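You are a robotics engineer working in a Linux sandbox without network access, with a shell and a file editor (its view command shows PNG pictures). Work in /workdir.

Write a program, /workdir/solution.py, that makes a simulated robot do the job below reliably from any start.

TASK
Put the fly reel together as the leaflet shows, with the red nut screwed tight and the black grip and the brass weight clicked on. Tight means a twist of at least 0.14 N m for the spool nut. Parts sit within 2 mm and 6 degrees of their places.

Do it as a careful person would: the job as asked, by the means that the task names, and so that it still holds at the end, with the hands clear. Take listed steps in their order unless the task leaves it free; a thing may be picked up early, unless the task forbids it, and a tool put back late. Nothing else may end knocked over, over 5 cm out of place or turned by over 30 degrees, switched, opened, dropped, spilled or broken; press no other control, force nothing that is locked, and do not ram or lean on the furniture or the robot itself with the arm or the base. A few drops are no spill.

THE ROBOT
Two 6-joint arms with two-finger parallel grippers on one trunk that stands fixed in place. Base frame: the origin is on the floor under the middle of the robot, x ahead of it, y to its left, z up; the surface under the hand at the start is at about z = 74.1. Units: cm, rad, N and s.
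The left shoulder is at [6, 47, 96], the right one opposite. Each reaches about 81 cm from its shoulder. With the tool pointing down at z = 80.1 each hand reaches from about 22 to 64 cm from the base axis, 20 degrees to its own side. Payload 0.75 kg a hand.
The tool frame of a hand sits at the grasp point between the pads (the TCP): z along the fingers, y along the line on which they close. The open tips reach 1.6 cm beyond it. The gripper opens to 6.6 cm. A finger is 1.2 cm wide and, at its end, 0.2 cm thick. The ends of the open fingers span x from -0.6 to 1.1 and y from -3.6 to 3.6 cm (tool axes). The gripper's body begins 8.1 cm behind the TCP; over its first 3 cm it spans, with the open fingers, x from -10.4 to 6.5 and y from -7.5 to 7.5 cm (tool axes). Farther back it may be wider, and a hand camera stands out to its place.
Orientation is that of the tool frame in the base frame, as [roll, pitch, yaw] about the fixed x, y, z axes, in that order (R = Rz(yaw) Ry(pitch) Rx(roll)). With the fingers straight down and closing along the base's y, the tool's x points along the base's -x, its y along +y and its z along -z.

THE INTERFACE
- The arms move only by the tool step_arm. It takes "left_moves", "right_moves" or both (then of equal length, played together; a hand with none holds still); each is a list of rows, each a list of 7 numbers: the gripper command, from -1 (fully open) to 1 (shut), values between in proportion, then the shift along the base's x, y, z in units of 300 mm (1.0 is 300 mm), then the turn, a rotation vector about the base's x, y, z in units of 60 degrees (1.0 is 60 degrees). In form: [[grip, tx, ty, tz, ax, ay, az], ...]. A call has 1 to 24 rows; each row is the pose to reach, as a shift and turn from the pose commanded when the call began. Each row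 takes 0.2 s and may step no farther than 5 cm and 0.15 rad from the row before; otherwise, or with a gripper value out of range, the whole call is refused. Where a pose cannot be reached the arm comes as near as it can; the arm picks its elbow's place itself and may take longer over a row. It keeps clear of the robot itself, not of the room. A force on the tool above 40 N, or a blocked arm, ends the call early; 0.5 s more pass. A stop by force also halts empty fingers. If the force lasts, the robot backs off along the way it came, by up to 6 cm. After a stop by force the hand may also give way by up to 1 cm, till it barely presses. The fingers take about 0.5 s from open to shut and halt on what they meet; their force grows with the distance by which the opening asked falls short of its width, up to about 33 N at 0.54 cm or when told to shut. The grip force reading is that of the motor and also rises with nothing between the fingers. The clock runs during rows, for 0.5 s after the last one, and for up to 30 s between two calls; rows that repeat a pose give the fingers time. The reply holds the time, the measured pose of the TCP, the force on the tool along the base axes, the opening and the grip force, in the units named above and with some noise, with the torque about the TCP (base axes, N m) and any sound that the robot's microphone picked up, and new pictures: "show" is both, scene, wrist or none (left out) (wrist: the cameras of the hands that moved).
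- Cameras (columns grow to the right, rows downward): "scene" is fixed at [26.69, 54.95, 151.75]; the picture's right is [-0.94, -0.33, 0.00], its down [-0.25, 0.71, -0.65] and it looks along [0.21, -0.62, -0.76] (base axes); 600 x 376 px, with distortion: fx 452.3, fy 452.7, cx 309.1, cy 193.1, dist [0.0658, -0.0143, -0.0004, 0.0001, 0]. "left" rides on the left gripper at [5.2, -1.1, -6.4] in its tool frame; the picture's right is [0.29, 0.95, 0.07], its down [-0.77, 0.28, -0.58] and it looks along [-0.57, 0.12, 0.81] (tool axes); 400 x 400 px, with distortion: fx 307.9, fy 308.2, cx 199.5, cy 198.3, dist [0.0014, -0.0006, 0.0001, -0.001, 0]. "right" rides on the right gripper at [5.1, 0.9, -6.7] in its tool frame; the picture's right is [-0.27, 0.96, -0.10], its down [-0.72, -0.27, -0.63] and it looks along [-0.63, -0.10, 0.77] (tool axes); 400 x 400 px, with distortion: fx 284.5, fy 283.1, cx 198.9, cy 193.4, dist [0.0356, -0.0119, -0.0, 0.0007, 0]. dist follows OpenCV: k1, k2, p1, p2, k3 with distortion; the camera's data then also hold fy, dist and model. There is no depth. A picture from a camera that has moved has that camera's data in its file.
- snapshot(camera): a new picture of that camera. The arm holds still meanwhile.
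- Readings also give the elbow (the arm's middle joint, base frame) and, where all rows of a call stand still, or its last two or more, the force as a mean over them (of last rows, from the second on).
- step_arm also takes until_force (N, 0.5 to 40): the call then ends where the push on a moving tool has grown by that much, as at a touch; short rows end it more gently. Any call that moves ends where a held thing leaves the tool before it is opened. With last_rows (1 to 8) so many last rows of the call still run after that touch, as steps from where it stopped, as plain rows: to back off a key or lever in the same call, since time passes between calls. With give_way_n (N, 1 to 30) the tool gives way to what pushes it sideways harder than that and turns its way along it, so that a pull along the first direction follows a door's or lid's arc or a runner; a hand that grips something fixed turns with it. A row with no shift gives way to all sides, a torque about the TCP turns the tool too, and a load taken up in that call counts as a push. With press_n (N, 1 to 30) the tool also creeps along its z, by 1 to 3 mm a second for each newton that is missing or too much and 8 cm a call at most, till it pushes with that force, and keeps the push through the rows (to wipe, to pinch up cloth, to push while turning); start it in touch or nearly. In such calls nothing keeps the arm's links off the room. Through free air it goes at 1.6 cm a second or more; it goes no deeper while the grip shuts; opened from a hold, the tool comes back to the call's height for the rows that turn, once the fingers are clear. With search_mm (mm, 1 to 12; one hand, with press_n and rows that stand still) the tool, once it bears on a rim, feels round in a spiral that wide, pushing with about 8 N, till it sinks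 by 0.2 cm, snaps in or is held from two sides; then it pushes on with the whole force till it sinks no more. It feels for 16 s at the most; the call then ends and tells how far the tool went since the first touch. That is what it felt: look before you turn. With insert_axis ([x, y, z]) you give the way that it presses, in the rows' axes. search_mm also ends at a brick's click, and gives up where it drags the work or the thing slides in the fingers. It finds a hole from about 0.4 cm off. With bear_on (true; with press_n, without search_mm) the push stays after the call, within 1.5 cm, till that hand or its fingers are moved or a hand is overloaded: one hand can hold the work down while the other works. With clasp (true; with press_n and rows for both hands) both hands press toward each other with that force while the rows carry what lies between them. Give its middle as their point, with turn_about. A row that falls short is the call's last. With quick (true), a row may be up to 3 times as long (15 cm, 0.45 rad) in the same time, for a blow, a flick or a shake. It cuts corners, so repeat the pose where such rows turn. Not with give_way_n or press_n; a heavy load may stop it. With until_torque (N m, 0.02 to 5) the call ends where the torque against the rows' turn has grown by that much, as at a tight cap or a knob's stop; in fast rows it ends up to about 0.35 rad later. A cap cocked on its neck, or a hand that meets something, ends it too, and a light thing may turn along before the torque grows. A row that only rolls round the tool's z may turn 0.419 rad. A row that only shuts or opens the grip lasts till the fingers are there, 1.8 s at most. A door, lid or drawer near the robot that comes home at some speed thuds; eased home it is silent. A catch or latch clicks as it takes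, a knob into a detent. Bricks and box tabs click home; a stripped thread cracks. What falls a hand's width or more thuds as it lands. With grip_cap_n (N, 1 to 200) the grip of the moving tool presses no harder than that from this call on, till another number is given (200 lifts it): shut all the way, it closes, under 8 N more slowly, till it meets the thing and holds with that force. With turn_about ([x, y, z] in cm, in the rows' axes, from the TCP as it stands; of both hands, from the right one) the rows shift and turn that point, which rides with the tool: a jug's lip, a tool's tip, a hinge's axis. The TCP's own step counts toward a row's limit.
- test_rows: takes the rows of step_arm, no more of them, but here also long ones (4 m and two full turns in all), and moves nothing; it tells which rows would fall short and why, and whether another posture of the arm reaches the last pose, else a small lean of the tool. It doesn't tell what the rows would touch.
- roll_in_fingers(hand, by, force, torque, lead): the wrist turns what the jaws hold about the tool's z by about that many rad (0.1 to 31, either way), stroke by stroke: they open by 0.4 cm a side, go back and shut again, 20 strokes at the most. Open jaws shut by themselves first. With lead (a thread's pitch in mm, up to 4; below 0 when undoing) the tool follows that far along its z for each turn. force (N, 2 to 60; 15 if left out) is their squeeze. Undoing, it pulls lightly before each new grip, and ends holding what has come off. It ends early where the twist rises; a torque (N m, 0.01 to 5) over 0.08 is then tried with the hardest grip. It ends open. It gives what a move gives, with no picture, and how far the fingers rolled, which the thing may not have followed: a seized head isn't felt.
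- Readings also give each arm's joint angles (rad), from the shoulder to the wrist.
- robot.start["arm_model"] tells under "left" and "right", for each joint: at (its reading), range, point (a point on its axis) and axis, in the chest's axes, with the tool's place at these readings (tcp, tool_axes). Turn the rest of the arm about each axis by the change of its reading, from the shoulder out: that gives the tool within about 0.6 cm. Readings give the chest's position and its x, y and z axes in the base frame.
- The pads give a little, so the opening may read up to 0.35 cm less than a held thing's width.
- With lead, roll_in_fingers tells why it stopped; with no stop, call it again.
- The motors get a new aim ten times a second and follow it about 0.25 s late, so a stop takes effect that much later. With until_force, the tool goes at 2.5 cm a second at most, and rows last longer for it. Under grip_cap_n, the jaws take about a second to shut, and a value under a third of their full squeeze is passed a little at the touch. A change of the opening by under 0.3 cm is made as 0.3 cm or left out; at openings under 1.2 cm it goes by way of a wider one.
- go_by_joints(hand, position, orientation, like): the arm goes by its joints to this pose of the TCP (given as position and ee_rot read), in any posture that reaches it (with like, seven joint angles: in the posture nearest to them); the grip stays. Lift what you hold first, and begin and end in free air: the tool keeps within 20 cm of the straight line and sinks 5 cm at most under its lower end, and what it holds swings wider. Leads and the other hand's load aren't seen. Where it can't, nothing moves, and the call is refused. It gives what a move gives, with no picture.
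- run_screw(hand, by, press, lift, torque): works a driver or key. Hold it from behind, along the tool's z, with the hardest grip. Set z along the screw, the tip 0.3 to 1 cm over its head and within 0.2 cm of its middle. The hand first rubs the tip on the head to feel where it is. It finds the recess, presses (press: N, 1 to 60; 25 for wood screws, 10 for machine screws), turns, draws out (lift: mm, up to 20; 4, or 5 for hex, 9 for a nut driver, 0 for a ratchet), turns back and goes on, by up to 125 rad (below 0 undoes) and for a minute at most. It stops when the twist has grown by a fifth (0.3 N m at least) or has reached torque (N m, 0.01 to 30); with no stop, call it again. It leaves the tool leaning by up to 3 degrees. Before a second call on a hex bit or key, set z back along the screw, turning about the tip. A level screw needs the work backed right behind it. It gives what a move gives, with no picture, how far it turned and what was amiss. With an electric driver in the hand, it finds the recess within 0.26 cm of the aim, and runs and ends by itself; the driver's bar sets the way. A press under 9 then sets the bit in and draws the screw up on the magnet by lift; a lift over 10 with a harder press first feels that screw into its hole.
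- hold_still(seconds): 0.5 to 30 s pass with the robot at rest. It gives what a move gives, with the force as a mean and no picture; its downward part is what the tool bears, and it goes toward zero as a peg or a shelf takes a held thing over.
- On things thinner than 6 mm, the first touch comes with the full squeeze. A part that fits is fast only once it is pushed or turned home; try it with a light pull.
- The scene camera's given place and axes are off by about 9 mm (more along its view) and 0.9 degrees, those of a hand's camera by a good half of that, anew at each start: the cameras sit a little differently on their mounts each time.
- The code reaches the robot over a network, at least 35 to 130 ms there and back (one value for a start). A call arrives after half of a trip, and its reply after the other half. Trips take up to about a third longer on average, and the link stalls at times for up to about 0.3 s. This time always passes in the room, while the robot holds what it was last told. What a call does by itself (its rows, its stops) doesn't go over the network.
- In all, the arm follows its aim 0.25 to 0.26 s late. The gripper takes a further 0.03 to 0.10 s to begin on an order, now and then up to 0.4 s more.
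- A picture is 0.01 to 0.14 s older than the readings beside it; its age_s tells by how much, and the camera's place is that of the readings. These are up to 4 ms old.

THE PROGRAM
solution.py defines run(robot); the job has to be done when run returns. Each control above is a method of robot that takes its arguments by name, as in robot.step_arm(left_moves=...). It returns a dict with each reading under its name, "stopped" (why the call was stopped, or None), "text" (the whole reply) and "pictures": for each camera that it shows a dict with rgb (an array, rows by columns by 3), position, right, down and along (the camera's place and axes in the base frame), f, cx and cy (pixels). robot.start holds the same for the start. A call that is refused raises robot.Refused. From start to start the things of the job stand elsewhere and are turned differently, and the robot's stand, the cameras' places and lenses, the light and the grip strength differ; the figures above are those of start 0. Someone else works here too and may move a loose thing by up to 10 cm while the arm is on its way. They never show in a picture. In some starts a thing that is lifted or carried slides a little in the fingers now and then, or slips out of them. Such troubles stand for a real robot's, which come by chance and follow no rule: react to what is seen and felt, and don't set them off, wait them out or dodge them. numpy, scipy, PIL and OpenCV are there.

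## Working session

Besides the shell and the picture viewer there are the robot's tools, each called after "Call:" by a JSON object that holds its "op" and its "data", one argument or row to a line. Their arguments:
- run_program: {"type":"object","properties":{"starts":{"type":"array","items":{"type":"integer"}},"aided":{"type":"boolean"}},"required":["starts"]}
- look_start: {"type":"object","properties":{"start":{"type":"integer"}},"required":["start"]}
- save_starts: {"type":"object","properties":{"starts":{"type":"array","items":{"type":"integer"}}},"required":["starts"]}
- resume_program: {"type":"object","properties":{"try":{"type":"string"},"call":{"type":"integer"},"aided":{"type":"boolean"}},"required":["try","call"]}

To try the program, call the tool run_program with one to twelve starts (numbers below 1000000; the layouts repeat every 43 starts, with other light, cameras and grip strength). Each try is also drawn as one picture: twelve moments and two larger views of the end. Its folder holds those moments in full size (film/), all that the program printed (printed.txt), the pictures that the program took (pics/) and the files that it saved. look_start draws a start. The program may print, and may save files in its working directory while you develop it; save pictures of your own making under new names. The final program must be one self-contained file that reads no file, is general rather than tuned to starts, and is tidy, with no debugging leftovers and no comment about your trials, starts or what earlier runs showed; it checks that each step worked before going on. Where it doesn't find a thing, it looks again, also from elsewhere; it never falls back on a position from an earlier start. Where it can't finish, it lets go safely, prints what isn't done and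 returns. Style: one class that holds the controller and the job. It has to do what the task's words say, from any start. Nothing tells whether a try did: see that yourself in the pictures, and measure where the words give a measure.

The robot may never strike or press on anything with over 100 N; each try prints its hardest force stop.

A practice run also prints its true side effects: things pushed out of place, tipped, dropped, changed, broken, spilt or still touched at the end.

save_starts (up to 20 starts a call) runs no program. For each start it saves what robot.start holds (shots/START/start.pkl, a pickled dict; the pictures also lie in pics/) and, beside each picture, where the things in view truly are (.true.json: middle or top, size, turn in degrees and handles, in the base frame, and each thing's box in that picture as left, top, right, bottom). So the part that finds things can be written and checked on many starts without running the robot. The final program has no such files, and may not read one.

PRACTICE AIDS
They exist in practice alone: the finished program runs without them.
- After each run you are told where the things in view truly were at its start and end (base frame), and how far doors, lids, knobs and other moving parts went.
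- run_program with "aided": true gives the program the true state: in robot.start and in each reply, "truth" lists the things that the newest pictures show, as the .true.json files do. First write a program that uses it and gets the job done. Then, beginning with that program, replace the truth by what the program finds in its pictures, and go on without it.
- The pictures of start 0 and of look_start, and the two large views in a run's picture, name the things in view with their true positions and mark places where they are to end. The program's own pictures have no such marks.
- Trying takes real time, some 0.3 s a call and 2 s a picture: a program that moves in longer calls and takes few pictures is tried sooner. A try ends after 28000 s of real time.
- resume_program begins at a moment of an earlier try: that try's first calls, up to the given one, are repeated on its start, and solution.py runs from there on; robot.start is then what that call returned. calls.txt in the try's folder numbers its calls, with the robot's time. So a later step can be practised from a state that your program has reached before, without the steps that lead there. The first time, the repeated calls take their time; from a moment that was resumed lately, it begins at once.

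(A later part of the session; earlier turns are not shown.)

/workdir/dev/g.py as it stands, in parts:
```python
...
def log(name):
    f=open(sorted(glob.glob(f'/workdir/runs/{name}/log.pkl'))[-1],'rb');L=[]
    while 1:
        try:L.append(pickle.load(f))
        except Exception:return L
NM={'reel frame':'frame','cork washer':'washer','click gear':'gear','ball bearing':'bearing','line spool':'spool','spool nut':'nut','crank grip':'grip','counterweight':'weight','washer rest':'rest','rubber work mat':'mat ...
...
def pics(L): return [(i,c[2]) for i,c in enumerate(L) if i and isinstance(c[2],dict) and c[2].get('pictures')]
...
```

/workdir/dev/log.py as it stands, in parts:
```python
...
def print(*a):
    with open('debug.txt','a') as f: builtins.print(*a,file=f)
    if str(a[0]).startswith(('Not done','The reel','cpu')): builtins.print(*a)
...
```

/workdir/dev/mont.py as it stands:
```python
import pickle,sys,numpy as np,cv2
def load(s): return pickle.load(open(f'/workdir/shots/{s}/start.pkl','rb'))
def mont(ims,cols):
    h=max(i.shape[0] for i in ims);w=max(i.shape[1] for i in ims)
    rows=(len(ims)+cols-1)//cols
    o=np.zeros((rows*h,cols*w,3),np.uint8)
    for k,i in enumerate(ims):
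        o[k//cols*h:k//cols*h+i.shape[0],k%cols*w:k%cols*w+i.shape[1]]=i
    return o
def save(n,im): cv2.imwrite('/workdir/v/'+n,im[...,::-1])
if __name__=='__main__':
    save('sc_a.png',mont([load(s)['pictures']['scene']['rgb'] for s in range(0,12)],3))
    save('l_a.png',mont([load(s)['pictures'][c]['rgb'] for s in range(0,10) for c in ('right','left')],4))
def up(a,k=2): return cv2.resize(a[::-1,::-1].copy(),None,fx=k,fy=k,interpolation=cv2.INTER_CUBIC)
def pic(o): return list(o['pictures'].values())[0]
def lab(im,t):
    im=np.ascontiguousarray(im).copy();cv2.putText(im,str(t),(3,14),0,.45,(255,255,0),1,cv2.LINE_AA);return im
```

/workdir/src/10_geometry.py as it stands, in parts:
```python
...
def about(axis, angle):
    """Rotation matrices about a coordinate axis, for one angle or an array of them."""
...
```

```bash
cd /workdir && sed -n 104,158p runs/025_start17/debug.txt | cut -c1-190; echo; sed -n 118,174p runs/025_start14/debug.txt | cut -c1-190
```

```text
115 ===== bearing t 273.90 cpu 55.12
117 locate bearing 0.67 | TRUE bearing [ 0.18 -0.21  0.14] tilt 0/0
117 plan bearing 1.09 left [45.01  6.16 75.78] [ 0. -0. -1.] [35.52  2.55 77.58] [-0.  0. -1.]
119 track bearing 0.56 [1.] [ 0.09 -0.13 -0.  ] | TRUE bearing [ 0.27 -0.34  0.14] tilt 0/0
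120 track bearing 0.63 [1. 1.] [-0.09  0.11  0.  ] | TRUE bearing [ 0.18 -0.23  0.14] tilt 0/0
121 track bearing 0.70 [1. 1.] [-0.01  0.    0.  ] | TRUE bearing [ 0.17 -0.23  0.14] tilt 0/0
123 pick [-0.02  0.12 -0.06]
124 grasp bearing 1.67 30.40
126 inspect bearing 0.70 0.75 [ 0.11  0.   -0.01] [-5.87  0.03  0.29] | TRUE bearing [ 0.06 -0.18 -0.  ] tilt 6/0
126 track frame 0.82 [0.66] [-0.   -0.   -0.03] | TRUE frame [ 0.13 -0.21 -0.  ] tilt 0/0 dyaw -1
127 inspect bearing 0.69 0.76 [ 0.02 -0.   -0.01] [-1.    0.01  0.11] | TRUE bearing [ 0.16 -0.14  0.05] tilt 1/6
127 track frame 0.84 [0.61] [ 0.03 -0.03  0.03] | TRUE frame [ 0.16 -0.23  0.03] tilt 0/0 dyaw -0
129 lower 0.76 [0.04 0.06 0.16] [ 0.1 -0.9  3. ]
130 lower 0.51 [ 0.07  0.04 -0.07] [-3.2  4.1  3.3]
131 lower 0.25 [0.01 0.07 0.06] [-6.2  8.3  2.9]
132 lower 0.00 [ 0.    0.09 -0.05] [-8.1 13.5  1.7]
133 press 7.00 [ 0.05 -0.02  3.54] [  8.4 -11.5  11.6]
134 press 7.00 [ 0.05 -0.03  3.51] [ 3.9 -5.8 12.5]
135 press 11.00 [ 0.05 -0.03  3.51] [-6.8  6.  13.4]
136 press 15.00 [ 0.07 -0.03  3.44] [-1.2 -3.9 15.9]
137 press 19.00 [ 0.08 -0.01  3.03] [  2.9 -10.9  17. ]
138 press 19.00 [0.04 0.04 2.6 ] [-0.5 -6.  16.3]
139 press 19.00 [-0.07  0.38  1.41] [  3.2 -10.2  12.9]
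140 press 19.00 [-0.15  0.45  0.08] [-2.7 -0.3 12.5]
141 press 19.00 [-0.15  0.42 -0.19] [-9.4 10.4 24.5]
142 press 19.00 [-0.09  0.39 -0.3 ] [-9.7 10.6 25.7]
147 track frame 0.26 [0.89 0.98] [-0.32 -0.97 -0.05] | TRUE frame [ 0.04  0.4  -0.02] tilt 0/0 dyaw 0
Setback: the frame is not where it was.
151 track frame 0.75 [0.97 0.96] [-0.25 -1.53  0.  ] | TRUE frame [ 0.11 -0.16  0.04] tilt 0/0 dyaw -0
153 track frame 0.78 [0.87 0.96] [-0.01  0.03 -0.01] | TRUE frame [ 0.1  -0.13  0.03] tilt 0/0 dyaw -0
153 gauge bearing 0.77 [ 0.04 -0.01  3.63] [ 4.46 -7.66] 0.00 | TRUE bearing [ 0.11 -0.17  0.05] tilt 9/9
155 track frame 0.84 [0.73] [-0.01 -0.    0.01] | TRUE frame [ 0.09 -0.13  0.03] tilt 0/0 dyaw -0
158 lower 4.12 [-0.06 -0.07  0.04] [ 4.6 -7.5  2.5]
159 lower 3.88 [-0.05 -0.06  0.06] [-10.3  16.    3.3]
160 lower 3.64 [-0.04 -0.08  0.3 ] [-1.8  3.3  5.9]
161 press 7.00 [-0.02 -0.01  3.53] [-0.1 -2.1  9.6]
162 press 11.00 [-0.05  0.03  3.48] [  7.2 -12.3  16.1]
163 press 15.00 [-0.08  0.04  3.49] [-0.5 -0.2 18.5]
164 press 19.00 [-0.07  0.05  3.48] [ 4.9 -8.9 25.3]
165 press 23.00 [-0.12  0.16  3.1 ] [ 5.  -9.  21.2]
166 press 23.00 [-0.11  0.19  2.84] [ 4.5 -9.4 20.9]
167 press 23.00 [-0.12  0.2   2.45] [-6.2  7.5 20.9]
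168 press 23.00 [-0.09  0.16  2.36] [ 2.4 -3.9 25.7]
169 press 27.00 [-0.09  0.14  1.85] [ 4.2 -8.6 23.2]
170 press 27.00 [-0.1   0.18  1.74] [ 0.4 -3.9 24.1]
171 press 31.00 [-0.09  0.19  1.45] [ 4.  -8.  24.4]
172 press 31.00 [-0.09  0.2   1.09] [ 5.1 -9.2 25.6]
173 press 31.00 [-0.09  0.2   0.63] [ 3.3 -8.7 24.8]
174 press 31.00 [-0.1   0.19  0.34] [-0.6 -1.6 24.9]
175 press 31.00 [-0.1   0.23  0.06] [-0.1 -2.2 26.1]
176 press 31.00 [-0.1   0.19 -0.1 ] [ 1.7 -6.3 27.7]
177 press 35.00 [-0.1   0.19 -0.1 ] [ 2.1 -4.7 32.5]
182 track frame 0.84 [0.96 0.95] [-0.09  0.16  0.  ] | TRUE frame [ 0.1  -0.17  0.04] tilt 0/0 dyaw -0
182 gauge bearing 0.72 [0.   0.02 0.01] [0.62 0.52] 0.00 | TRUE bearing [ 0.09 -0.19  0.15] tilt 1/0
182 ===== spool t 373.40 cpu 61.21

133 ===== bearing t 302.70 cpu 58.46
136 locate bearing 0.79 | TRUE bearing [ 0.01  0.59 -0.24] tilt 0/0
136 plan bearing inf left [63.63  9.09 76.21] [ 0.  0. -1.] [37.17  4.02 78.39] [ 0.  0. -1.]
136 move bearing 3.80 left [63.19  9.81 75.76] [ 0.44 -0.44 -0.79] [50.35 19.48 76.25] [ 0.16 -0.59 -0.79]
138 track bearing 0.89 [1.] [-0.03  0.01  0.  ] | TRUE bearing [-0.01  0.6  -0.24] tilt 0/0
139 track bearing 0.88 [1. 1.] [-0.  0.  0.] | TRUE bearing [-0.02  0.6  -0.24] tilt 0/0
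140 track bearing 0.89 [1. 1.] [ 0.   -0.01 -0.  ] | TRUE bearing [-0.02  0.59 -0.24] tilt 1/0
140 pick [-0.02  0.03  0.08]
141 grasp bearing 1.65 32.90
143 inspect bearing 0.75 0.75 [ 0.03  0.01 -0.05] [-0.04  0.37 -0.03] | TRUE bearing [-0.04  0.57 -0.22] tilt 0/0
145 lower 1.80 [-0.09 -0.02 -0.09] [-6.   1.4  4.6]
146 lower 1.60 [0.01 0.   0.04] [-9.4  4.2  4. ]
147 lower 1.40 [-0.08 -0.01  0.03] [ 1.7 -0.3  2.7]
148 lower 1.20 [0.01 0.01 0.04] [-10.4   3.8   5.2]
149 lower 1.00 [ 0.18 -0.06  0.21] [-2.4  1.7  7.1]
150 lower 0.80 [ 0.2  -0.08  0.4 ] [-6.6  2.8 10.6]
155 locate bearing 0.73 | TRUE bearing [-0.07  0.49 -0.21] tilt 0/0
155 plan bearing 0.55 left [50.64 18.39 76.54] [ 0.  0. -1.] [36.61  4.02 78.39] [-0. -0. -1.]
157 track bearing 0.73 [1.] [-0.02  0.    0.  ] | TRUE bearing [-0.09  0.49 -0.21] tilt 0/0
158 track bearing 0.76 [1. 1.] [-0.02 -0.01  0.  ] | TRUE bearing [-0.11  0.48 -0.21] tilt 0/0
159 track bearing 0.71 [1. 1.] [-0.01 -0.03  0.  ] | TRUE bearing [-0.12  0.46 -0.21] tilt 0/0
161 pick [-0.01  0.01  0.02]
162 grasp bearing 1.62 33.30
164 inspect bearing 0.68 0.77 [ 0.08 -0.   -0.24] [-0.12  0.01 -0.  ] | TRUE bearing [ 0.15  0.45 -0.13] tilt 0/0
164 track frame 0.66 [0.45] [-0.01 -0.   -0.03] | TRUE frame [ 0.02  0.42 -0.29] tilt 0/0 dyaw -0
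165 inspect bearing 0.71 0.71 [-0.01  0.    0.  ] [0.31 0.02 0.  ] | TRUE bearing [ 0.07  0.43 -0.14] tilt 1/0
165 track frame 0.72 [0.41] [ 0.01 -0.02  0.03] | TRUE frame [ 0.03  0.4  -0.26] tilt 0/0 dyaw -0
167 lower 0.82 [ 0.08 -0.09  0.07] [ 1.9 -2.6  4.2]
168 lower 0.55 [ 0.05 -0.02  0.15] [ 1.8 -2.5  5.5]
169 lower 0.27 [-0.03  0.08 -0.02] [-6.   9.7  2.9]
170 lower 0.00 [ 0.11 -0.08  0.  ] [-5.9  8.9  3.5]
171 press 7.00 [ 0.08 -0.04  3.67] [ 11.4 -16.2  11.3]
172 press 11.00 [ 0.06 -0.03  3.66] [ 3.3 -4.7 12.9]
173 press 15.00 [0.04 0.03 3.57] [  7.9 -11.7  17. ]
174 press 19.00 [-0.01  0.09  3.47] [-1.3  1.5 17.5]
179 track frame 0.71 [0.78 0.93] [-0.04  0.06 -0.01] | TRUE frame [-0.01  0.46 -0.27] tilt 0/0 dyaw 1
179 gauge bearing 0.80 [-0.03 -0.    3.43] [-1.11  0.33] 0.00 | TRUE bearing [ 0.04  0.48 -0.23] tilt 1/1
181 track frame 0.77 [0.53] [ 0.02 -0.01  0.02] | TRUE frame [ 0.01  0.45 -0.24] tilt 0/0 dyaw 1
184 lower 3.58 [-0.05  0.06  0.05] [-9.  13.1  4.1]
185 lower 3.34 [ 0.02 -0.01  0.25] [ 3.9 -3.7 12.9]
186 press 7.00 [ 0.02 -0.01  3.3 ] [ 4.4 -4.1 12.1]
187 press 11.00 [0.01 0.   3.27] [-3.3  7.2 12.8]
188 press 15.00 [ 0.   -0.01  3.16] [ 5.5 -8.9 18.9]
189 press 19.00 [-0.01  0.04  3.1 ] [ 6.2 -9.1 19. ]
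190 press 23.00 [-0.04  0.04  2.8 ] [ 3.7 -6.1 20.2]
191 press 23.00 [-0.06  0.09  2.5 ] [-0.5 -1.5 19.5]
192 press 23.00 [-0.09  0.11  2.  ] [ 5.6 -8.6 20.1]
193 press 23.00 [-0.09  0.1   1.73] [ 3.2 -4.3 20.8]
194 press 23.00 [-0.06  0.12  1.41] [ 6.5 -7.9 19.4]
195 press 23.00 [-0.07  0.13  0.94] [ 5.6 -7.4 20. ]
196 press 23.00 [-0.06  0.15  0.46] [ 5.5 -8.9 19.5]
197 press 23.00 [-0.08  0.14 -0.06] [ 6.4 -7.7 20. ]
198 press 23.00 [-0.08  0.12 -0.13] [ 3.3 -4.5 25.1]
199 press 27.00 [-0.08  0.11 -0.15] [-1.8 -0.3 29. ]
204 track frame 0.74 [0.9  0.78] [-0.04  0.08 -0.05] | TRUE frame [ 0.07  0.43 -0.29] tilt 0/0 dyaw 1
204 gauge bearing 0.73 [-0.03 -0.02 -0.02] [ 0.2  -0.39] 0.00 | TRUE bearing [-0.    0.45 -0.21] tilt 0/0
204 ===== spool t 418.30 cpu 64.38
```

```bash
cd /workdir/dev && cat > q1.py <<'E'
from g import *
for r in ['024_start0','024_start5']+['025_start%d'%s for s in (7,10,14,17,22,28)]:
    L=log(r);print(r)
    last=None
    for i,o in pics(L):
        T={NM.get(t['name']):t for t in o.get('truth') or []}
        if 'bearing' in T and 'frame' in T:
            f=T['frame'];y=np.radians(f['yaw'])
            ax=np.array(f['centre'])-about(2,y)@[0,.75,2.9]
            d=np.array(T['bearing']['centre'])-ax-[0,0,.6]
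            if norm(d[:2])<1 and (last is None or norm(d-last)>.02):
                print('  ',i,L[i][3][-5:-2],d,T['bearing']['tilt'],f['tilt'],T['bearing']['centre']);last=d
E
python q1.py
```

```text
024_start0
   142 ['put_on', 'fetch', 'travel'] [-0.15 -0.13  8.5 ] 1 0 [36.0, 3.5, 83.5]
   143 ['thread', 'line_up', 'line'] [-0.25 -0.03  6.3 ] 1 0 [35.9, 3.6, 81.3]
   168 ['look_at', 'look_from', 'travel'] [-0.05  0.07  1.3 ] 0 0 [36.0, 3.8, 76.3]
   270 ['look_at', 'look_from', 'travel'] [-0.05 -0.03  1.3 ] 0 0 [36.0, 3.8, 76.3]
   290 ['fit', 'tighten', 'twist'] [-0.05  0.05  1.3 ] 0 0 [36.0, 3.9, 76.3]
   320 ['fit', 'tighten', 'twist'] [-0.05  0.03  1.3 ] 0 0 [35.9, 3.9, 76.3]
   335 ['fit', 'tighten', 'twist'] [-0.05  0.09  1.3 ] 0 0 [35.9, 3.9, 76.3]
   350 ['fit', 'tighten', 'twist'] [-0.05  0.03  1.3 ] 0 0 [35.9, 3.9, 76.3]
   365 ['fit', 'tighten', 'twist'] [-0.05  0.13  1.3 ] 0 0 [35.8, 4.0, 76.3]
   382 ['look_at', 'look_from', 'travel'] [-0.06  0.06  1.3 ] 0 0 [35.7, 4.0, 76.3]
   432 ['look_at', 'look_from', 'travel'] [-0.06 -0.04  1.3 ] 1 0 [35.7, 4.0, 76.3]
024_start5
   163 ['put_on', 'fetch', 'travel'] [-0.15  0.13  8.9 ] 0 0 [36.6, -3.9, 84.1]
   164 ['thread', 'line_up', 'line'] [-0.05  0.03  6.9 ] 3 0 [36.7, -4.0, 82.1]
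   187 ['look_at', 'look_from', 'travel'] [-0.05  0.03  1.3 ] 1 0 [36.6, -4.0, 76.5]
   314 ['fit', 'tighten', 'twist'] [ 0.05 -0.05  1.3 ] 0 0 [36.5, -4.0, 76.5]
   329 ['fit', 'tighten', 'twist'] [0.05 0.03 1.3 ] 0 0 [36.5, -4.0, 76.5]
   344 ['fit', 'tighten', 'twist'] [-0.06 -0.03  1.3 ] 0 0 [36.4, -4.0, 76.5]
   359 ['fit', 'tighten', 'twist'] [0.03 0.04 1.3 ] 0 0 [36.4, -4.0, 76.5]
   374 ['fit', 'tighten', 'twist'] [-0.07 -0.07  1.3 ] 0 0 [36.3, -4.0, 76.5]
   389 ['fit', 'tighten', 'twist'] [-0.07  0.03  1.3 ] 0 0 [36.3, -4.0, 76.5]
   405 ['look_at', 'look_from', 'travel'] [ 0.02 -0.01  1.3 ] 0 0 [36.3, -4.0, 76.5]
   472 ['look_at', 'look_from', 'travel'] [-0.08  0.01  1.3 ] 1 0 [36.2, -4.1, 76.5]
025_start7
   170 ['put_on', 'fetch', 'travel'] [-0.06 -0.18  8.5 ] 1 0 [37.2, -5.0, 82.5]
   171 ['thread', 'line_up', 'line'] [-0.06  0.02  6.6 ] 0 0 [37.2, -4.8, 80.6]
   185 ['look_at', 'look_from', 'travel'] [-0.06 -0.08  4.4 ] 4 0 [37.2, -4.9, 78.4]
   209 ['look_at', 'look_from', 'travel'] [-0.06 -0.08  1.3 ] 0 0 [37.0, -5.0, 75.3]
   244 ['look_at', 'look_from', 'travel'] [-0.06  0.02  1.3 ] 0 0 [37.0, -5.0, 75.3]
   291 ['start_nut', 'caught', 'line'] [0.04 0.02 1.3 ] 0 0 [37.0, -5.0, 75.3]
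   292 ['start_nut', 'caught', 'line'] [-0.06 -0.08  1.3 ] 0 0 [36.9, -5.2, 75.9]
   297 ['look_at', 'look_from', 'travel'] [0.04 0.02 1.3 ] 0 0 [37.0, -5.0, 75.3]
   337 ['fit', 'tighten', 'twist'] [-0.06  0.    1.3 ] 0 0 [36.9, -5.0, 75.3]
   354 ['fit', 'tighten', 'twist'] [-0.06 -0.1   1.3 ] 0 0 [36.9, -5.1, 75.3]
   371 ['fit', 'tighten', 'twist'] [-0.06  0.    1.3 ] 0 0 [36.9, -5.1, 75.3]
   405 ['fit', 'tighten', 'twist'] [-0.06 -0.1   1.3 ] 0 0 [36.9, -5.2, 75.3]
   424 ['look_at', 'look_from', 'travel'] [0.05 0.03 1.3 ] 0 0 [36.9, -5.1, 75.3]
   595 ['look_at', 'look_from', 'travel'] [ 0.05 -0.07  1.3 ] 1 0 [36.9, -5.1, 75.3]
025_start10
   167 ['put_on', 'fetch', 'travel'] [0.05 0.35 8.4 ] 0 0 [29.2, -5.5, 83.6]
   168 ['thread', 'line_up', 'line'] [0.05 0.25 6.4 ] 1 0 [29.2, -5.6, 81.6]
   182 ['put_on', 'thread', 'line'] [ 0.05 -0.05  5.5 ] 2 0 [29.1, -5.7, 82.5]
   185 ['put_aside', 'set_down', 'travel'] [0.45 0.05 5.6 ] 4 9 [31.8, 2.4, 81.5]
   198 ['look_at', 'look_from', 'travel'] [ 0.02 -0.01  5.3 ] 11 0 [32.0, 3.6, 80.5]
   242 ['look_at', 'look_from', 'travel'] [-0.08  0.09  4.9 ] 2 0 [31.9, 3.7, 80.1]
   264 ['look_at', 'look_from', 'travel'] [-0.08  0.09  4.8 ] 1 0 [31.9, 3.7, 80.0]
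   318 ['look_at', 'look_from', 'travel'] [0.02 0.09 1.2 ] 0 0 [31.9, 3.9, 76.4]
   366 ['look_at', 'look_from', 'travel'] [-0.08 -0.01  1.2 ] 0 0 [31.8, 3.8, 76.4]
   396 ['start_nut', 'caught', 'line'] [0.02 0.01 1.2 ] 0 0 [32.0, 3.9, 76.4]
   397 ['start_nut', 'caught', 'line'] [ 0.02 -0.01  1.3 ] 1 1 [32.0, 4.0, 77.0]
   402 ['look_at', 'look_from', 'travel'] [-0.08 -0.01  1.2 ] 0 0 [32.0, 4.0, 76.4]
   425 ['fit', 'tighten', 'twist'] [ 0.02 -0.01  1.2 ] 0 0 [32.1, 4.2, 76.4]
   442 ['fit', 'tighten', 'twist'] [0.02 0.08 1.2 ] 0 0 [32.1, 4.3, 76.4]
   459 ['fit', 'tighten', 'twist'] [ 0.02 -0.02  1.2 ] 0 0 [32.2, 4.3, 76.4]
   476 ['fit', 'tighten', 'twist'] [0.01 0.07 1.2 ] 0 0 [32.2, 4.4, 76.4]
   532 ['look_at', 'look_from', 'travel'] [-0.    0.02  1.2 ] 0 0 [32.3, 4.5, 76.4]
   540 ['move', 'pick', 'line'] [0.   0.04 1.2 ] 1 0 [33.1, 3.0, 76.4]
   548 ['look_at', 'look_from', 'travel'] [ 0.   -0.06  1.2 ] 0 0 [32.8, 3.0, 76.4]
   559 ['move', 'pick', 'line'] [0.11 0.07 1.2 ] 0 0 [33.1, 2.8, 76.4]
   564 ['move', 'set_down', 'travel'] [ 0.01 -0.03  1.2 ] 0 0 [33.1, 2.7, 76.4]
   669 ['look_at', 'look_from', 'travel'] [-0.08 -0.02  1.2 ] 1 0 [33.4, 2.4, 76.4]
   689 ['look_at', 'look_from', 'travel'] [ 0.02 -0.01  1.2 ] 1 0 [33.6, 2.2, 76.4]
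025_start14
   164 ['put_on', 'fetch', 'travel'] [ 0.04 -0.19  8.8 ] 0 0 [36.9, 3.4, 84.3]
   165 ['thread', 'line_up', 'line'] [ 0.04 -0.09  6.5 ] 0 0 [36.9, 3.5, 82.0]
   178 ['look_at', 'look_from', 'travel'] [-0.06 -0.    4.7 ] 1 0 [36.8, 3.6, 80.2]
   203 ['look_at', 'look_from', 'travel'] [ 0.04 -0.    1.2 ] 0 0 [36.8, 3.7, 76.7]
   302 ['start_nut', 'caught', 'line'] [0.04 0.01 1.3 ] 1 1 [36.7, 3.9, 77.0]
   307 ['look_at', 'look_from', 'travel'] [ 0.04 -0.    1.2 ] 0 0 [36.7, 3.7, 76.7]
   347 ['fit', 'tighten', 'twist'] [-0.06 -0.    1.2 ] 0 0 [36.6, 3.7, 76.7]
   398 ['fit', 'tighten', 'twist'] [ 0.04 -0.    1.2 ] 0 0 [36.6, 3.7, 76.7]
   415 ['fit', 'tighten', 'twist'] [-0.06 -0.    1.2 ] 0 0 [36.5, 3.7, 76.7]
   434 ['look_at', 'look_from', 'travel'] [0.04 0.08 1.2 ] 0 0 [36.6, 3.8, 76.7]
   529 ['look_at', 'look_from', 'travel'] [ 0.04 -0.02  1.2 ] 1 0 [36.6, 3.7, 76.7]
   558 ['look_at', 'look_from', 'travel'] [-0.06 -0.    1.2 ] 1 0 [36.6, 3.7, 76.7]
025_start17
   126 ['put_on', 'fetch', 'travel'] [ 0.14 -0.07  8.8 ] 0 0 [35.8, 2.6, 83.2]
   127 ['thread', 'line_up', 'line'] [0.04 0.03 6.6 ] 6 0 [35.7, 2.7, 81.0]
   146 ['look_at', 'look_from', 'travel'] [ 0.04 -0.07  4.9 ] 9 0 [35.5, 1.0, 79.3]
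   181 ['look_at', 'look_from', 'travel'] [0.04 0.03 1.2 ] 0 0 [35.4, 1.3, 75.6]
   302 ['fit', 'tighten', 'twist'] [0.04 0.   1.2 ] 0 0 [35.3, 1.4, 75.6]
   319 ['fit', 'tighten', 'twist'] [-0.06 -0.08  1.2 ] 0 0 [35.2, 1.4, 75.6]
   336 ['fit', 'tighten', 'twist'] [-0.06  0.    1.2 ] 0 0 [35.2, 1.5, 75.6]
   353 ['fit', 'tighten', 'twist'] [0.04 0.   1.2 ] 0 0 [35.2, 1.6, 75.6]
   409 ['look_at', 'look_from', 'travel'] [0.05 0.08 1.2 ] 0 0 [35.3, 1.8, 75.6]
   872 ['put_on', 'thread', 'line'] [-0.05  0.08  1.2 ] 1 0 [35.3, 1.8, 75.6]
   890 ['put_on', 'thread', 'line'] [0.05 0.08 1.2 ] 1 0 [35.4, 1.8, 75.6]
025_start22
   172 ['put_on', 'fetch', 'travel'] [ 0.05 -0.17  9.1 ] 0 0 [32.4, -2.0, 83.1]
   173 ['thread', 'line_up', 'line'] [-0.05 -0.07  6.6 ] 0 0 [32.3, -1.9, 80.6]
   192 ['look_at', 'look_from', 'travel'] [-0.05 -0.07  3.2 ] 0 0 [32.2, -1.8, 77.2]
   215 ['look_at', 'look_from', 'travel'] [-0.05 -0.06  1.3 ] 0 0 [32.1, -2.0, 75.3]
   248 ['look_at', 'look_from', 'travel'] [-0.05  0.03  1.3 ] 0 0 [32.1, -2.0, 75.3]
   312 ['start_nut', 'caught', 'line'] [-0.05 -0.07  1.3 ] 0 0 [32.0, -2.0, 75.3]
   313 ['start_nut', 'caught', 'line'] [-0.05  0.03  1.2 ] 1 1 [31.8, -1.6, 75.5]
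   318 ['look_at', 'look_from', 'travel'] [ 0.05 -0.07  1.3 ] 0 0 [32.0, -1.9, 75.3]
   344 ['fit', 'tighten', 'twist'] [0.05 0.03 1.3 ] 0 0 [32.0, -1.9, 75.3]
   361 ['fit', 'tighten', 'twist'] [-0.05  0.01  1.3 ] 0 0 [32.0, -1.9, 75.3]
   378 ['fit', 'tighten', 'twist'] [-0.05 -0.09  1.3 ] 0 0 [32.0, -2.0, 75.3]
   395 ['fit', 'tighten', 'twist'] [-0.05  0.01  1.3 ] 0 0 [31.9, -1.9, 75.3]
   448 ['look_at', 'look_from', 'travel'] [0.05 0.   1.3 ] 0 0 [31.9, -2.0, 75.3]
   516 ['look_at', 'look_from', 'travel'] [-0.05  0.    1.3 ] 0 0 [31.9, -1.9, 75.3]
025_start28
   148 ['put_on', 'fetch', 'travel'] [-0.15 -0.02  8.8 ] 0 0 [39.8, 6.8, 83.7]
   149 ['thread', 'line_up', 'line'] [-0.25  0.28  6.3 ] 1 0 [39.7, 7.1, 81.2]
   172 ['look_at', 'look_from', 'travel'] [-0.05  0.08  1.3 ] 0 0 [39.9, 7.0, 76.2]
   307 ['start_nut', 'caught', 'line'] [-0.05  0.05  1.3 ] 0 0 [40.0, 7.0, 76.2]
   336 ['fit', 'tighten', 'twist'] [0.05 0.05 1.3 ] 0 0 [40.0, 7.3, 76.2]
   370 ['fit', 'tighten', 'twist'] [-0.05  0.04  1.3 ] 0 0 [40.1, 7.3, 76.2]
   404 ['fit', 'tighten', 'twist'] [0.05 0.01 1.3 ] 0 0 [40.1, 7.5, 76.2]
   421 ['fit', 'tighten', 'twist'] [-0.05  0.01  1.3 ] 0 0 [40.0, 7.6, 76.2]
   447 ['look_at', 'look_from', 'travel'] [-0.05  0.1   1.3 ] 0 0 [40.1, 7.7, 76.2]
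   493 ['look_at', 'look_from', 'travel'] [0.05 0.09 1.3 ] 0 0 [40.1, 7.8, 76.2]
```

```bash
cd /workdir && for r in 024_start0 024_start5 025_start7 025_start22 025_start28; do echo $r; awk '/===== bearing/,/===== spool/' runs/$r/debug.txt | grep "lower\|press\|gauge\|grasp" | cut -c1-90; done
```

```text
024_start0
140 grasp bearing 1.68 33.40
145 lower 0.71 [ 0.04  0.05 -0.03] [-4.6  6.   3.1]
146 lower 0.47 [ 0.07 -0.05  0.18] [-0.3  1.8  3.3]
147 lower 0.24 [ 0.1  -0.06 -0.  ] [ 2.  -2.9  4. ]
148 lower 0.00 [ 0.1  -0.06  0.22] [-3.3  4.1  1.7]
149 press 7.00 [0.05 0.06 3.78] [ 5.8 -6.8  7.6]
150 press 7.00 [0.01 0.08 3.63] [-0.2  0.4  9.9]
151 press 11.00 [0.04 0.07 3.44] [ 3.3 -4.4 13.6]
152 press 15.00 [0.02 0.09 3.22] [ 5.6 -8.3 17.4]
153 press 15.00 [0.02 0.1  3.18] [-1.   1.6 17.3]
154 press 19.00 [-0.    0.08  2.95] [ 5.4 -7.9 19.2]
155 press 19.00 [0.04 0.1  2.67] [ 5.7 -7.2 19.1]
156 press 19.00 [-0.01  0.1   2.44] [ 5.  -8.3 19.2]
157 press 19.00 [-0.01  0.11  2.19] [ 6.2 -8.2 19.5]
158 press 19.00 [0.02 0.12 1.92] [ 5.8 -6.8 18.8]
159 press 19.00 [0.   0.11 1.64] [ 5.8 -8.7 19. ]
160 press 19.00 [0.02 0.11 1.35] [ 5.9 -8.1 19.8]
161 press 19.00 [0.01 0.13 1.03] [ 5.1 -7.2 18.4]
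162 press 19.00 [-0.    0.14  0.73] [ 6.4 -8.3 18.7]
163 press 19.00 [0.01 0.13 0.39] [ 5.3 -7.8 18.2]
164 press 19.00 [-0.    0.12  0.23] [ 4.3 -6.  21.1]
169 gauge bearing 0.74 [-0.12 -0.17 -0.23] [ 1.97 -0.96] 0.00 | TRUE bearing [ 0.25  0.4  
174 lower 0.19 [-0.03  0.02  0.01] [-5.5  6.8  5.5]
175 lower 0.00 [-0.01 -0.03  0.19] [-3.3  3.6  6.5]
176 press 7.00 [-0.01 -0.03 -0.12] [ 4.1 -7.3 13.8]
177 press 11.00 [-0.01 -0.03 -0.12] [ 3.4 -6.1 14. ]
182 gauge bearing 0.75 [-0.04 -0.04 -0.  ] [1.   0.23] 0.00 | TRUE bearing [ 0.38  0.38 -0
024_start5
142 grasp bearing 1.67 32.90
146 lower 1.73 [ 0.06 -0.13  0.06] [ 0.8 -2.   3.2]
147 lower 1.52 [ 0.04 -0.07  0.19] [ 1.6 -3.4  4.1]
148 lower 1.30 [-0.01 -0.02 -0.04] [-1.6  3.3  4.3]
149 lower 1.08 [ 0.   -0.01  0.12] [-3.7  6.5  6.3]
150 lower 0.87 [ 0.01 -0.02  0.33] [-4.1  8.3  8.9]
161 grasp bearing 1.63 32.60
166 lower 0.80 [-0.12  0.01 -0.09] [ -8.8 -13.1   2.1]
167 lower 0.53 [-0.05  0.04  0.14] [0.7 1.  2.4]
168 lower 0.27 [-0.09 -0.06  0.02] [-0.4  0.8  3.7]
169 lower 0.00 [-0.    0.01 -0.07] [ -9.  -13.2   1.1]
170 press 7.00 [-0.1   0.01  3.35] [5.2 6.2 7.5]
171 press 7.00 [-0.05  0.01  3.31] [ 1.6  0.6 13.8]
172 press 11.00 [-0.05  0.02  3.29] [-0.1  1.4 14.9]
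173 press 15.00 [-0.03 -0.01  2.89] [-0.8 -5.3 13.5]
174 press 15.00 [-0.03 -0.03  2.63] [ 1.3 -1.5 14. ]
175 press 15.00 [-0.02 -0.02  2.39] [ 5.2  4.7 17.1]
176 press 15.00 [-0.01 -0.04  2.32] [ 3.9  2.3 19.4]
177 press 19.00 [-0.04 -0.05  1.87] [ 0.3 -0.9 16.3]
178 press 19.00 [-0.05 -0.05  1.38] [ 8.3  7.9 16. ]
179 press 19.00 [-0.07 -0.06  1.14] [-0.3 -4.4 15.6]
180 press 19.00 [-0.08 -0.07  0.57] [ 7.4  8.5 16.9]
181 press 19.00 [-0.11 -0.08 -0.05] [ 7.5  6.8 15.8]
182 press 19.00 [-0.08 -0.08 -0.36] [ 4.9  5.  19.3]
183 press 19.00 [-0.08 -0.08 -0.52] [ 6.5  5.  21.2]
188 gauge bearing 0.60 [-0.   -0.03  0.03] [0.17 1.08] 0.00 | TRUE bearing [ 0.35 -0.13 -0
193 lower 0.58 [-0.03 -0.01 -0.06] [ 7.4 11.3 -2.3]
194 lower 0.39 [-0.03 -0.04 -0.09] [-6.3 -9.8  3. ]
195 lower 0.19 [0.04 0.09 0.01] [ -8.6 -13.5   3.2]
196 lower 0.00 [0.05 0.1  0.19] [7.  9.8 5.6]
197 press 7.00 [ 0.05  0.09 -0.1 ] [1.1 0.5 8.8]
198 press 11.00 [ 0.04  0.1  -0.12] [ 2.8  2.1 14.5]
203 gauge bearing 0.58 [ 0.02 -0.02  0.01] [-0.61  1.07] 0.00 | TRUE bearing [ 0.37 -0.13 
025_start7
149 grasp bearing 1.68 33.30
153 lower 1.72 [ 0.04 -0.1  -0.09] [-5.9 -8.   4.3]
154 lower 1.50 [ 0.04 -0.1   0.01] [-6.2 -8.5  4.6]
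155 lower 1.29 [ 0.08  0.01 -0.05] [-2.6 -3.2  4.9]
156 lower 1.07 [0.08 0.01 0.16] [-5.3 -7.4  8.6]
157 lower 0.86 [0.1  0.03 0.37] [ -9.6 -12.7  12.3]
168 grasp bearing 1.66 33.00
173 lower 0.87 [0.09 0.06 0.17] [1.7 1.7 3.7]
174 lower 0.58 [ 0.07  0.02 -0.08] [2.9 2.7 4. ]
175 lower 0.29 [0.12 0.09 0.12] [2.9 4.8 3.2]
176 lower 0.00 [ 0.03 -0.03 -0.13] [-1.9 -3.4  2.3]
177 press 7.00 [ 0.04 -0.03  3.65] [-3.8 -6.3  9.8]
178 press 11.00 [ 0.03 -0.03  3.65] [ 3.3  2.3 13.8]
179 press 15.00 [ 0.02 -0.05  3.62] [ 6.1  9.2 15.8]
180 press 19.00 [-0.02 -0.06  3.37] [ 9.7 10.5 17.7]
181 press 19.00 [-0.02 -0.04  3.17] [ 8.4 11.2 18. ]
186 gauge bearing 0.73 [-0.03 -0.01  3.12] [-0.76 -3.08] 0.00 | TRUE bearing [-0.06 -0.11 
191 lower 3.47 [-0.07 -0.12 -0.13] [-4.1 -6.6  3.8]
192 lower 3.22 [0.06 0.06 0.13] [0.2 1.  0.7]
193 lower 2.98 [0.18 0.15 0.33] [-1.8 -1.7  7.9]
194 press 7.00 [0.06 0.09 2.99] [-5.4 -8.1  8.6]
195 press 11.00 [0.08 0.11 2.97] [ 0.4  0.3 14.6]
196 press 15.00 [0.06 0.11 2.89] [ 3.8  5.1 16.4]
197 press 19.00 [0.05 0.07 2.68] [ 6.9  8.7 17.1]
198 press 19.00 [0.05 0.04 2.48] [ 9.1 11.2 17.1]
199 press 19.00 [0.03 0.04 2.29] [ 9.5 10.8 16.7]
200 press 23.00 [-0.01  0.03  1.77] [10.7 11.2 17.8]
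201 press 23.00 [-0.04 -0.01  1.2 ] [ 9.9 11.3 17.4]
202 press 23.00 [-0.07 -0.04  0.53] [ 8.5 10.7 16.1]
203 press 23.00 [-0.11 -0.07 -0.06] [ 9.7 11.1 17.9]
204 press 23.00 [-0.08 -0.05 -0.12] [ 5.6  3.7 25.3]
205 press 27.00 [-0.07 -0.05 -0.15] [ 6.7  6.  32.2]
210 gauge bearing 0.59 [ 0.03 -0.01 -0.02] [-0.5   0.53] 0.00 | TRUE bearing [-0.05 -0.13 
025_start22
150 grasp bearing 1.65 33.00
154 lower 1.80 [ 0.02 -0.07 -0.02] [-4.2 -5.1  4.2]
155 lower 1.60 [ 0.01 -0.09 -0.  ] [-5.6 -7.   5. ]
156 lower 1.40 [ 0.08 -0.05  0.02] [-2.4 -2.3  4. ]
157 lower 1.20 [ 0.   -0.07  0.05] [-6.4 -9.1  8.8]
158 lower 1.00 [ 0.   -0.07  0.25] [-5.3 -6.7 11.5]
170 grasp bearing 1.68 33.00
175 lower 0.69 [ 0.03  0.09 -0.08] [ -8.1 -13.7   1.3]
176 lower 0.46 [0.06 0.08 0.12] [ 7.1 10.8 -4.1]
177 lower 0.23 [0.   0.   0.03] [2.5 4.8 0.9]
178 lower 0.00 [-0.01  0.09  0.01] [ -8.3 -14.3   1.4]
179 press 7.00 [-0.03  0.01  3.47] [3.  4.3 6.3]
180 press 7.00 [-0.03  0.01  3.45] [1.1 0.5 9.9]
181 press 11.00 [-0.05  0.02  3.25] [ 3.2  4.2 12.7]
182 press 11.00 [-0.03  0.01  3.11] [-4.4 -9.  12.1]
183 press 15.00 [-0.07 -0.    2.84] [-1.1 -1.  13.8]
184 press 15.00 [-0.08 -0.    2.79] [ 4.6  8.3 16.3]
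185 press 19.00 [-0.05 -0.01  2.56] [ 3.2  8.3 19. ]
186 press 19.00 [-0.08 -0.05  2.32] [ 5.9  9.2 18.7]
187 press 19.00 [-0.08 -0.1   2.03] [-1.  -2.7 16.7]
188 press 19.00 [-0.1  -0.1   1.94] [-1.5 -4.9 18.5]
193 gauge bearing 0.75 [ 0.06 -0.01  1.89] [-0.39  0.5 ] 0.00 | TRUE bearing [-0.07  0.16 
198 lower 2.42 [0.08 0.09 0.11] [-1.7 -2.7  2.3]
199 lower 2.18 [ 0.03  0.01 -0.01] [-2.  -2.6  4. ]
200 lower 1.94 [0.04 0.04 0.17] [ -6.6 -11.5   5.7]
201 lower 1.70 [0.06 0.09 0.4 ] [ 2.1  3.6 10.8]
202 press 7.00 [ 0.02 -0.04  1.73] [-1.1 -0.1  6.3]
203 press 11.00 [ 0.02 -0.03  1.73] [ 4.6  6.7 12.8]
204 press 15.00 [ 0.01 -0.05  1.69] [ 2.   1.3 15.3]
205 press 19.00 [-0.01 -0.05  1.49] [ 0.7  2.2 16.6]
206 press 19.00 [-0.01 -0.07  1.15] [ 0.6  1.2 17.8]
207 press 19.00 [-0.02 -0.11  0.71] [ 4.4  6.8 16.8]
208 press 19.00 [-0.02 -0.12  0.28] [ 4.5  6.2 17.3]
209 press 19.00 [-0.03 -0.11 -0.08] [ 5.2  7.6 18.7]
210 press 19.00 [-0.04 -0.11 -0.08] [ 0.   0.1 20.2]
211 press 23.00 [-0.04 -0.11 -0.1 ] [ 1.1  2.2 22.9]
216 gauge bearing 0.59 [ 0.05 -0.01 -0.01] [-0.08  0.51] 0.00 | TRUE bearing [-0.09  0.18 
025_start28
125 grasp bearing 1.71 22.90
129 lower 1.70 [-0.2   0.11 -0.19] [-9.6  4.3  4.3]
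130 lower 1.48 [ 0.03 -0.05  0.14] [-10.1   4.9   3.2]
131 lower 1.27 [ 0.12 -0.03 -0.02] [-0.1  0.1  4.2]
132 lower 1.06 [-0.07  0.06 -0.11] [-8.2  4.2  3.3]
133 lower 0.85 [-0.05 -0.01  0.1 ] [-3.8  3.   4.9]
134 lower 0.64 [ 0.02 -0.07  0.3 ] [-7.4  4.3 10.6]
146 grasp bearing 1.67 23.30
151 lower 0.54 [ 0.01 -0.03  0.22] [ 2.7 -2.5  4.4]
152 lower 0.27 [ 0.01 -0.04  0.  ] [ 2.1 -1.5  3.5]
153 lower 0.00 [-0.04  0.04 -0.1 ] [-5.   4.6  2.7]
154 press 7.00 [0.07 0.02 3.46] [-0.3 -0.6  7.6]
155 press 7.00 [0.07 0.02 3.44] [ 3.8 -4.8 10.6]
156 press 11.00 [0.06 0.06 3.25] [-0.5 -0.4 13.6]
157 press 15.00 [0.07 0.1  2.96] [ 4.1 -8.4 17.4]
158 press 15.00 [0.05 0.11 2.87] [-2.7  0.  17.4]
159 press 19.00 [0.01 0.1  2.61] [ 1.5 -5.7 17.6]
160 press 19.00 [0.04 0.11 2.1 ] [ 1.  -4.1 16.9]
161 press 19.00 [0.04 0.09 1.66] [ 3.7 -8.2 17.8]
162 press 19.00 [0.07 0.13 1.26] [ 4.6 -8.  18.4]
163 press 19.00 [0.05 0.13 1.01] [ 4.9 -8.  18.5]
164 press 19.00 [0.07 0.16 0.77] [ 4.5 -8.7 17.6]
165 press 19.00 [0.03 0.15 0.54] [ 5.5 -8.4 17.4]
166 press 19.00 [0.02 0.15 0.3 ] [ 0.7 -1.9 17. ]
167 press 19.00 [0.   0.14 0.06] [ 0.7 -3.5 19.3]
168 press 19.00 [ 0.    0.15 -0.06] [ 0.6 -2.7 18.7]
173 gauge bearing 0.73 [ 0.02 -0.18 -0.19] [1.39 0.45] 0.00 | TRUE bearing [ 0.43 -0.18 -0
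178 lower 0.40 [ 0.11 -0.02  0.21] [0.  0.1 4.6]
179 lower 0.20 [0.08 0.01 0.05] [ 2.4 -2.3  4.7]
180 lower 0.00 [0.08 0.01 0.24] [-3.4  4.4  7.4]
181 press 7.00 [ 0.09  0.02 -0.07] [ 3.7 -4.9 11.3]
182 press 11.00 [ 0.1   0.01 -0.07] [-0.8  0.7 12.8]
187 gauge bearing 0.75 [-0.02 -0.03 -0.01] [0.7  0.99] 0.00 | TRUE bearing [ 0.51 -0.14 -0
```

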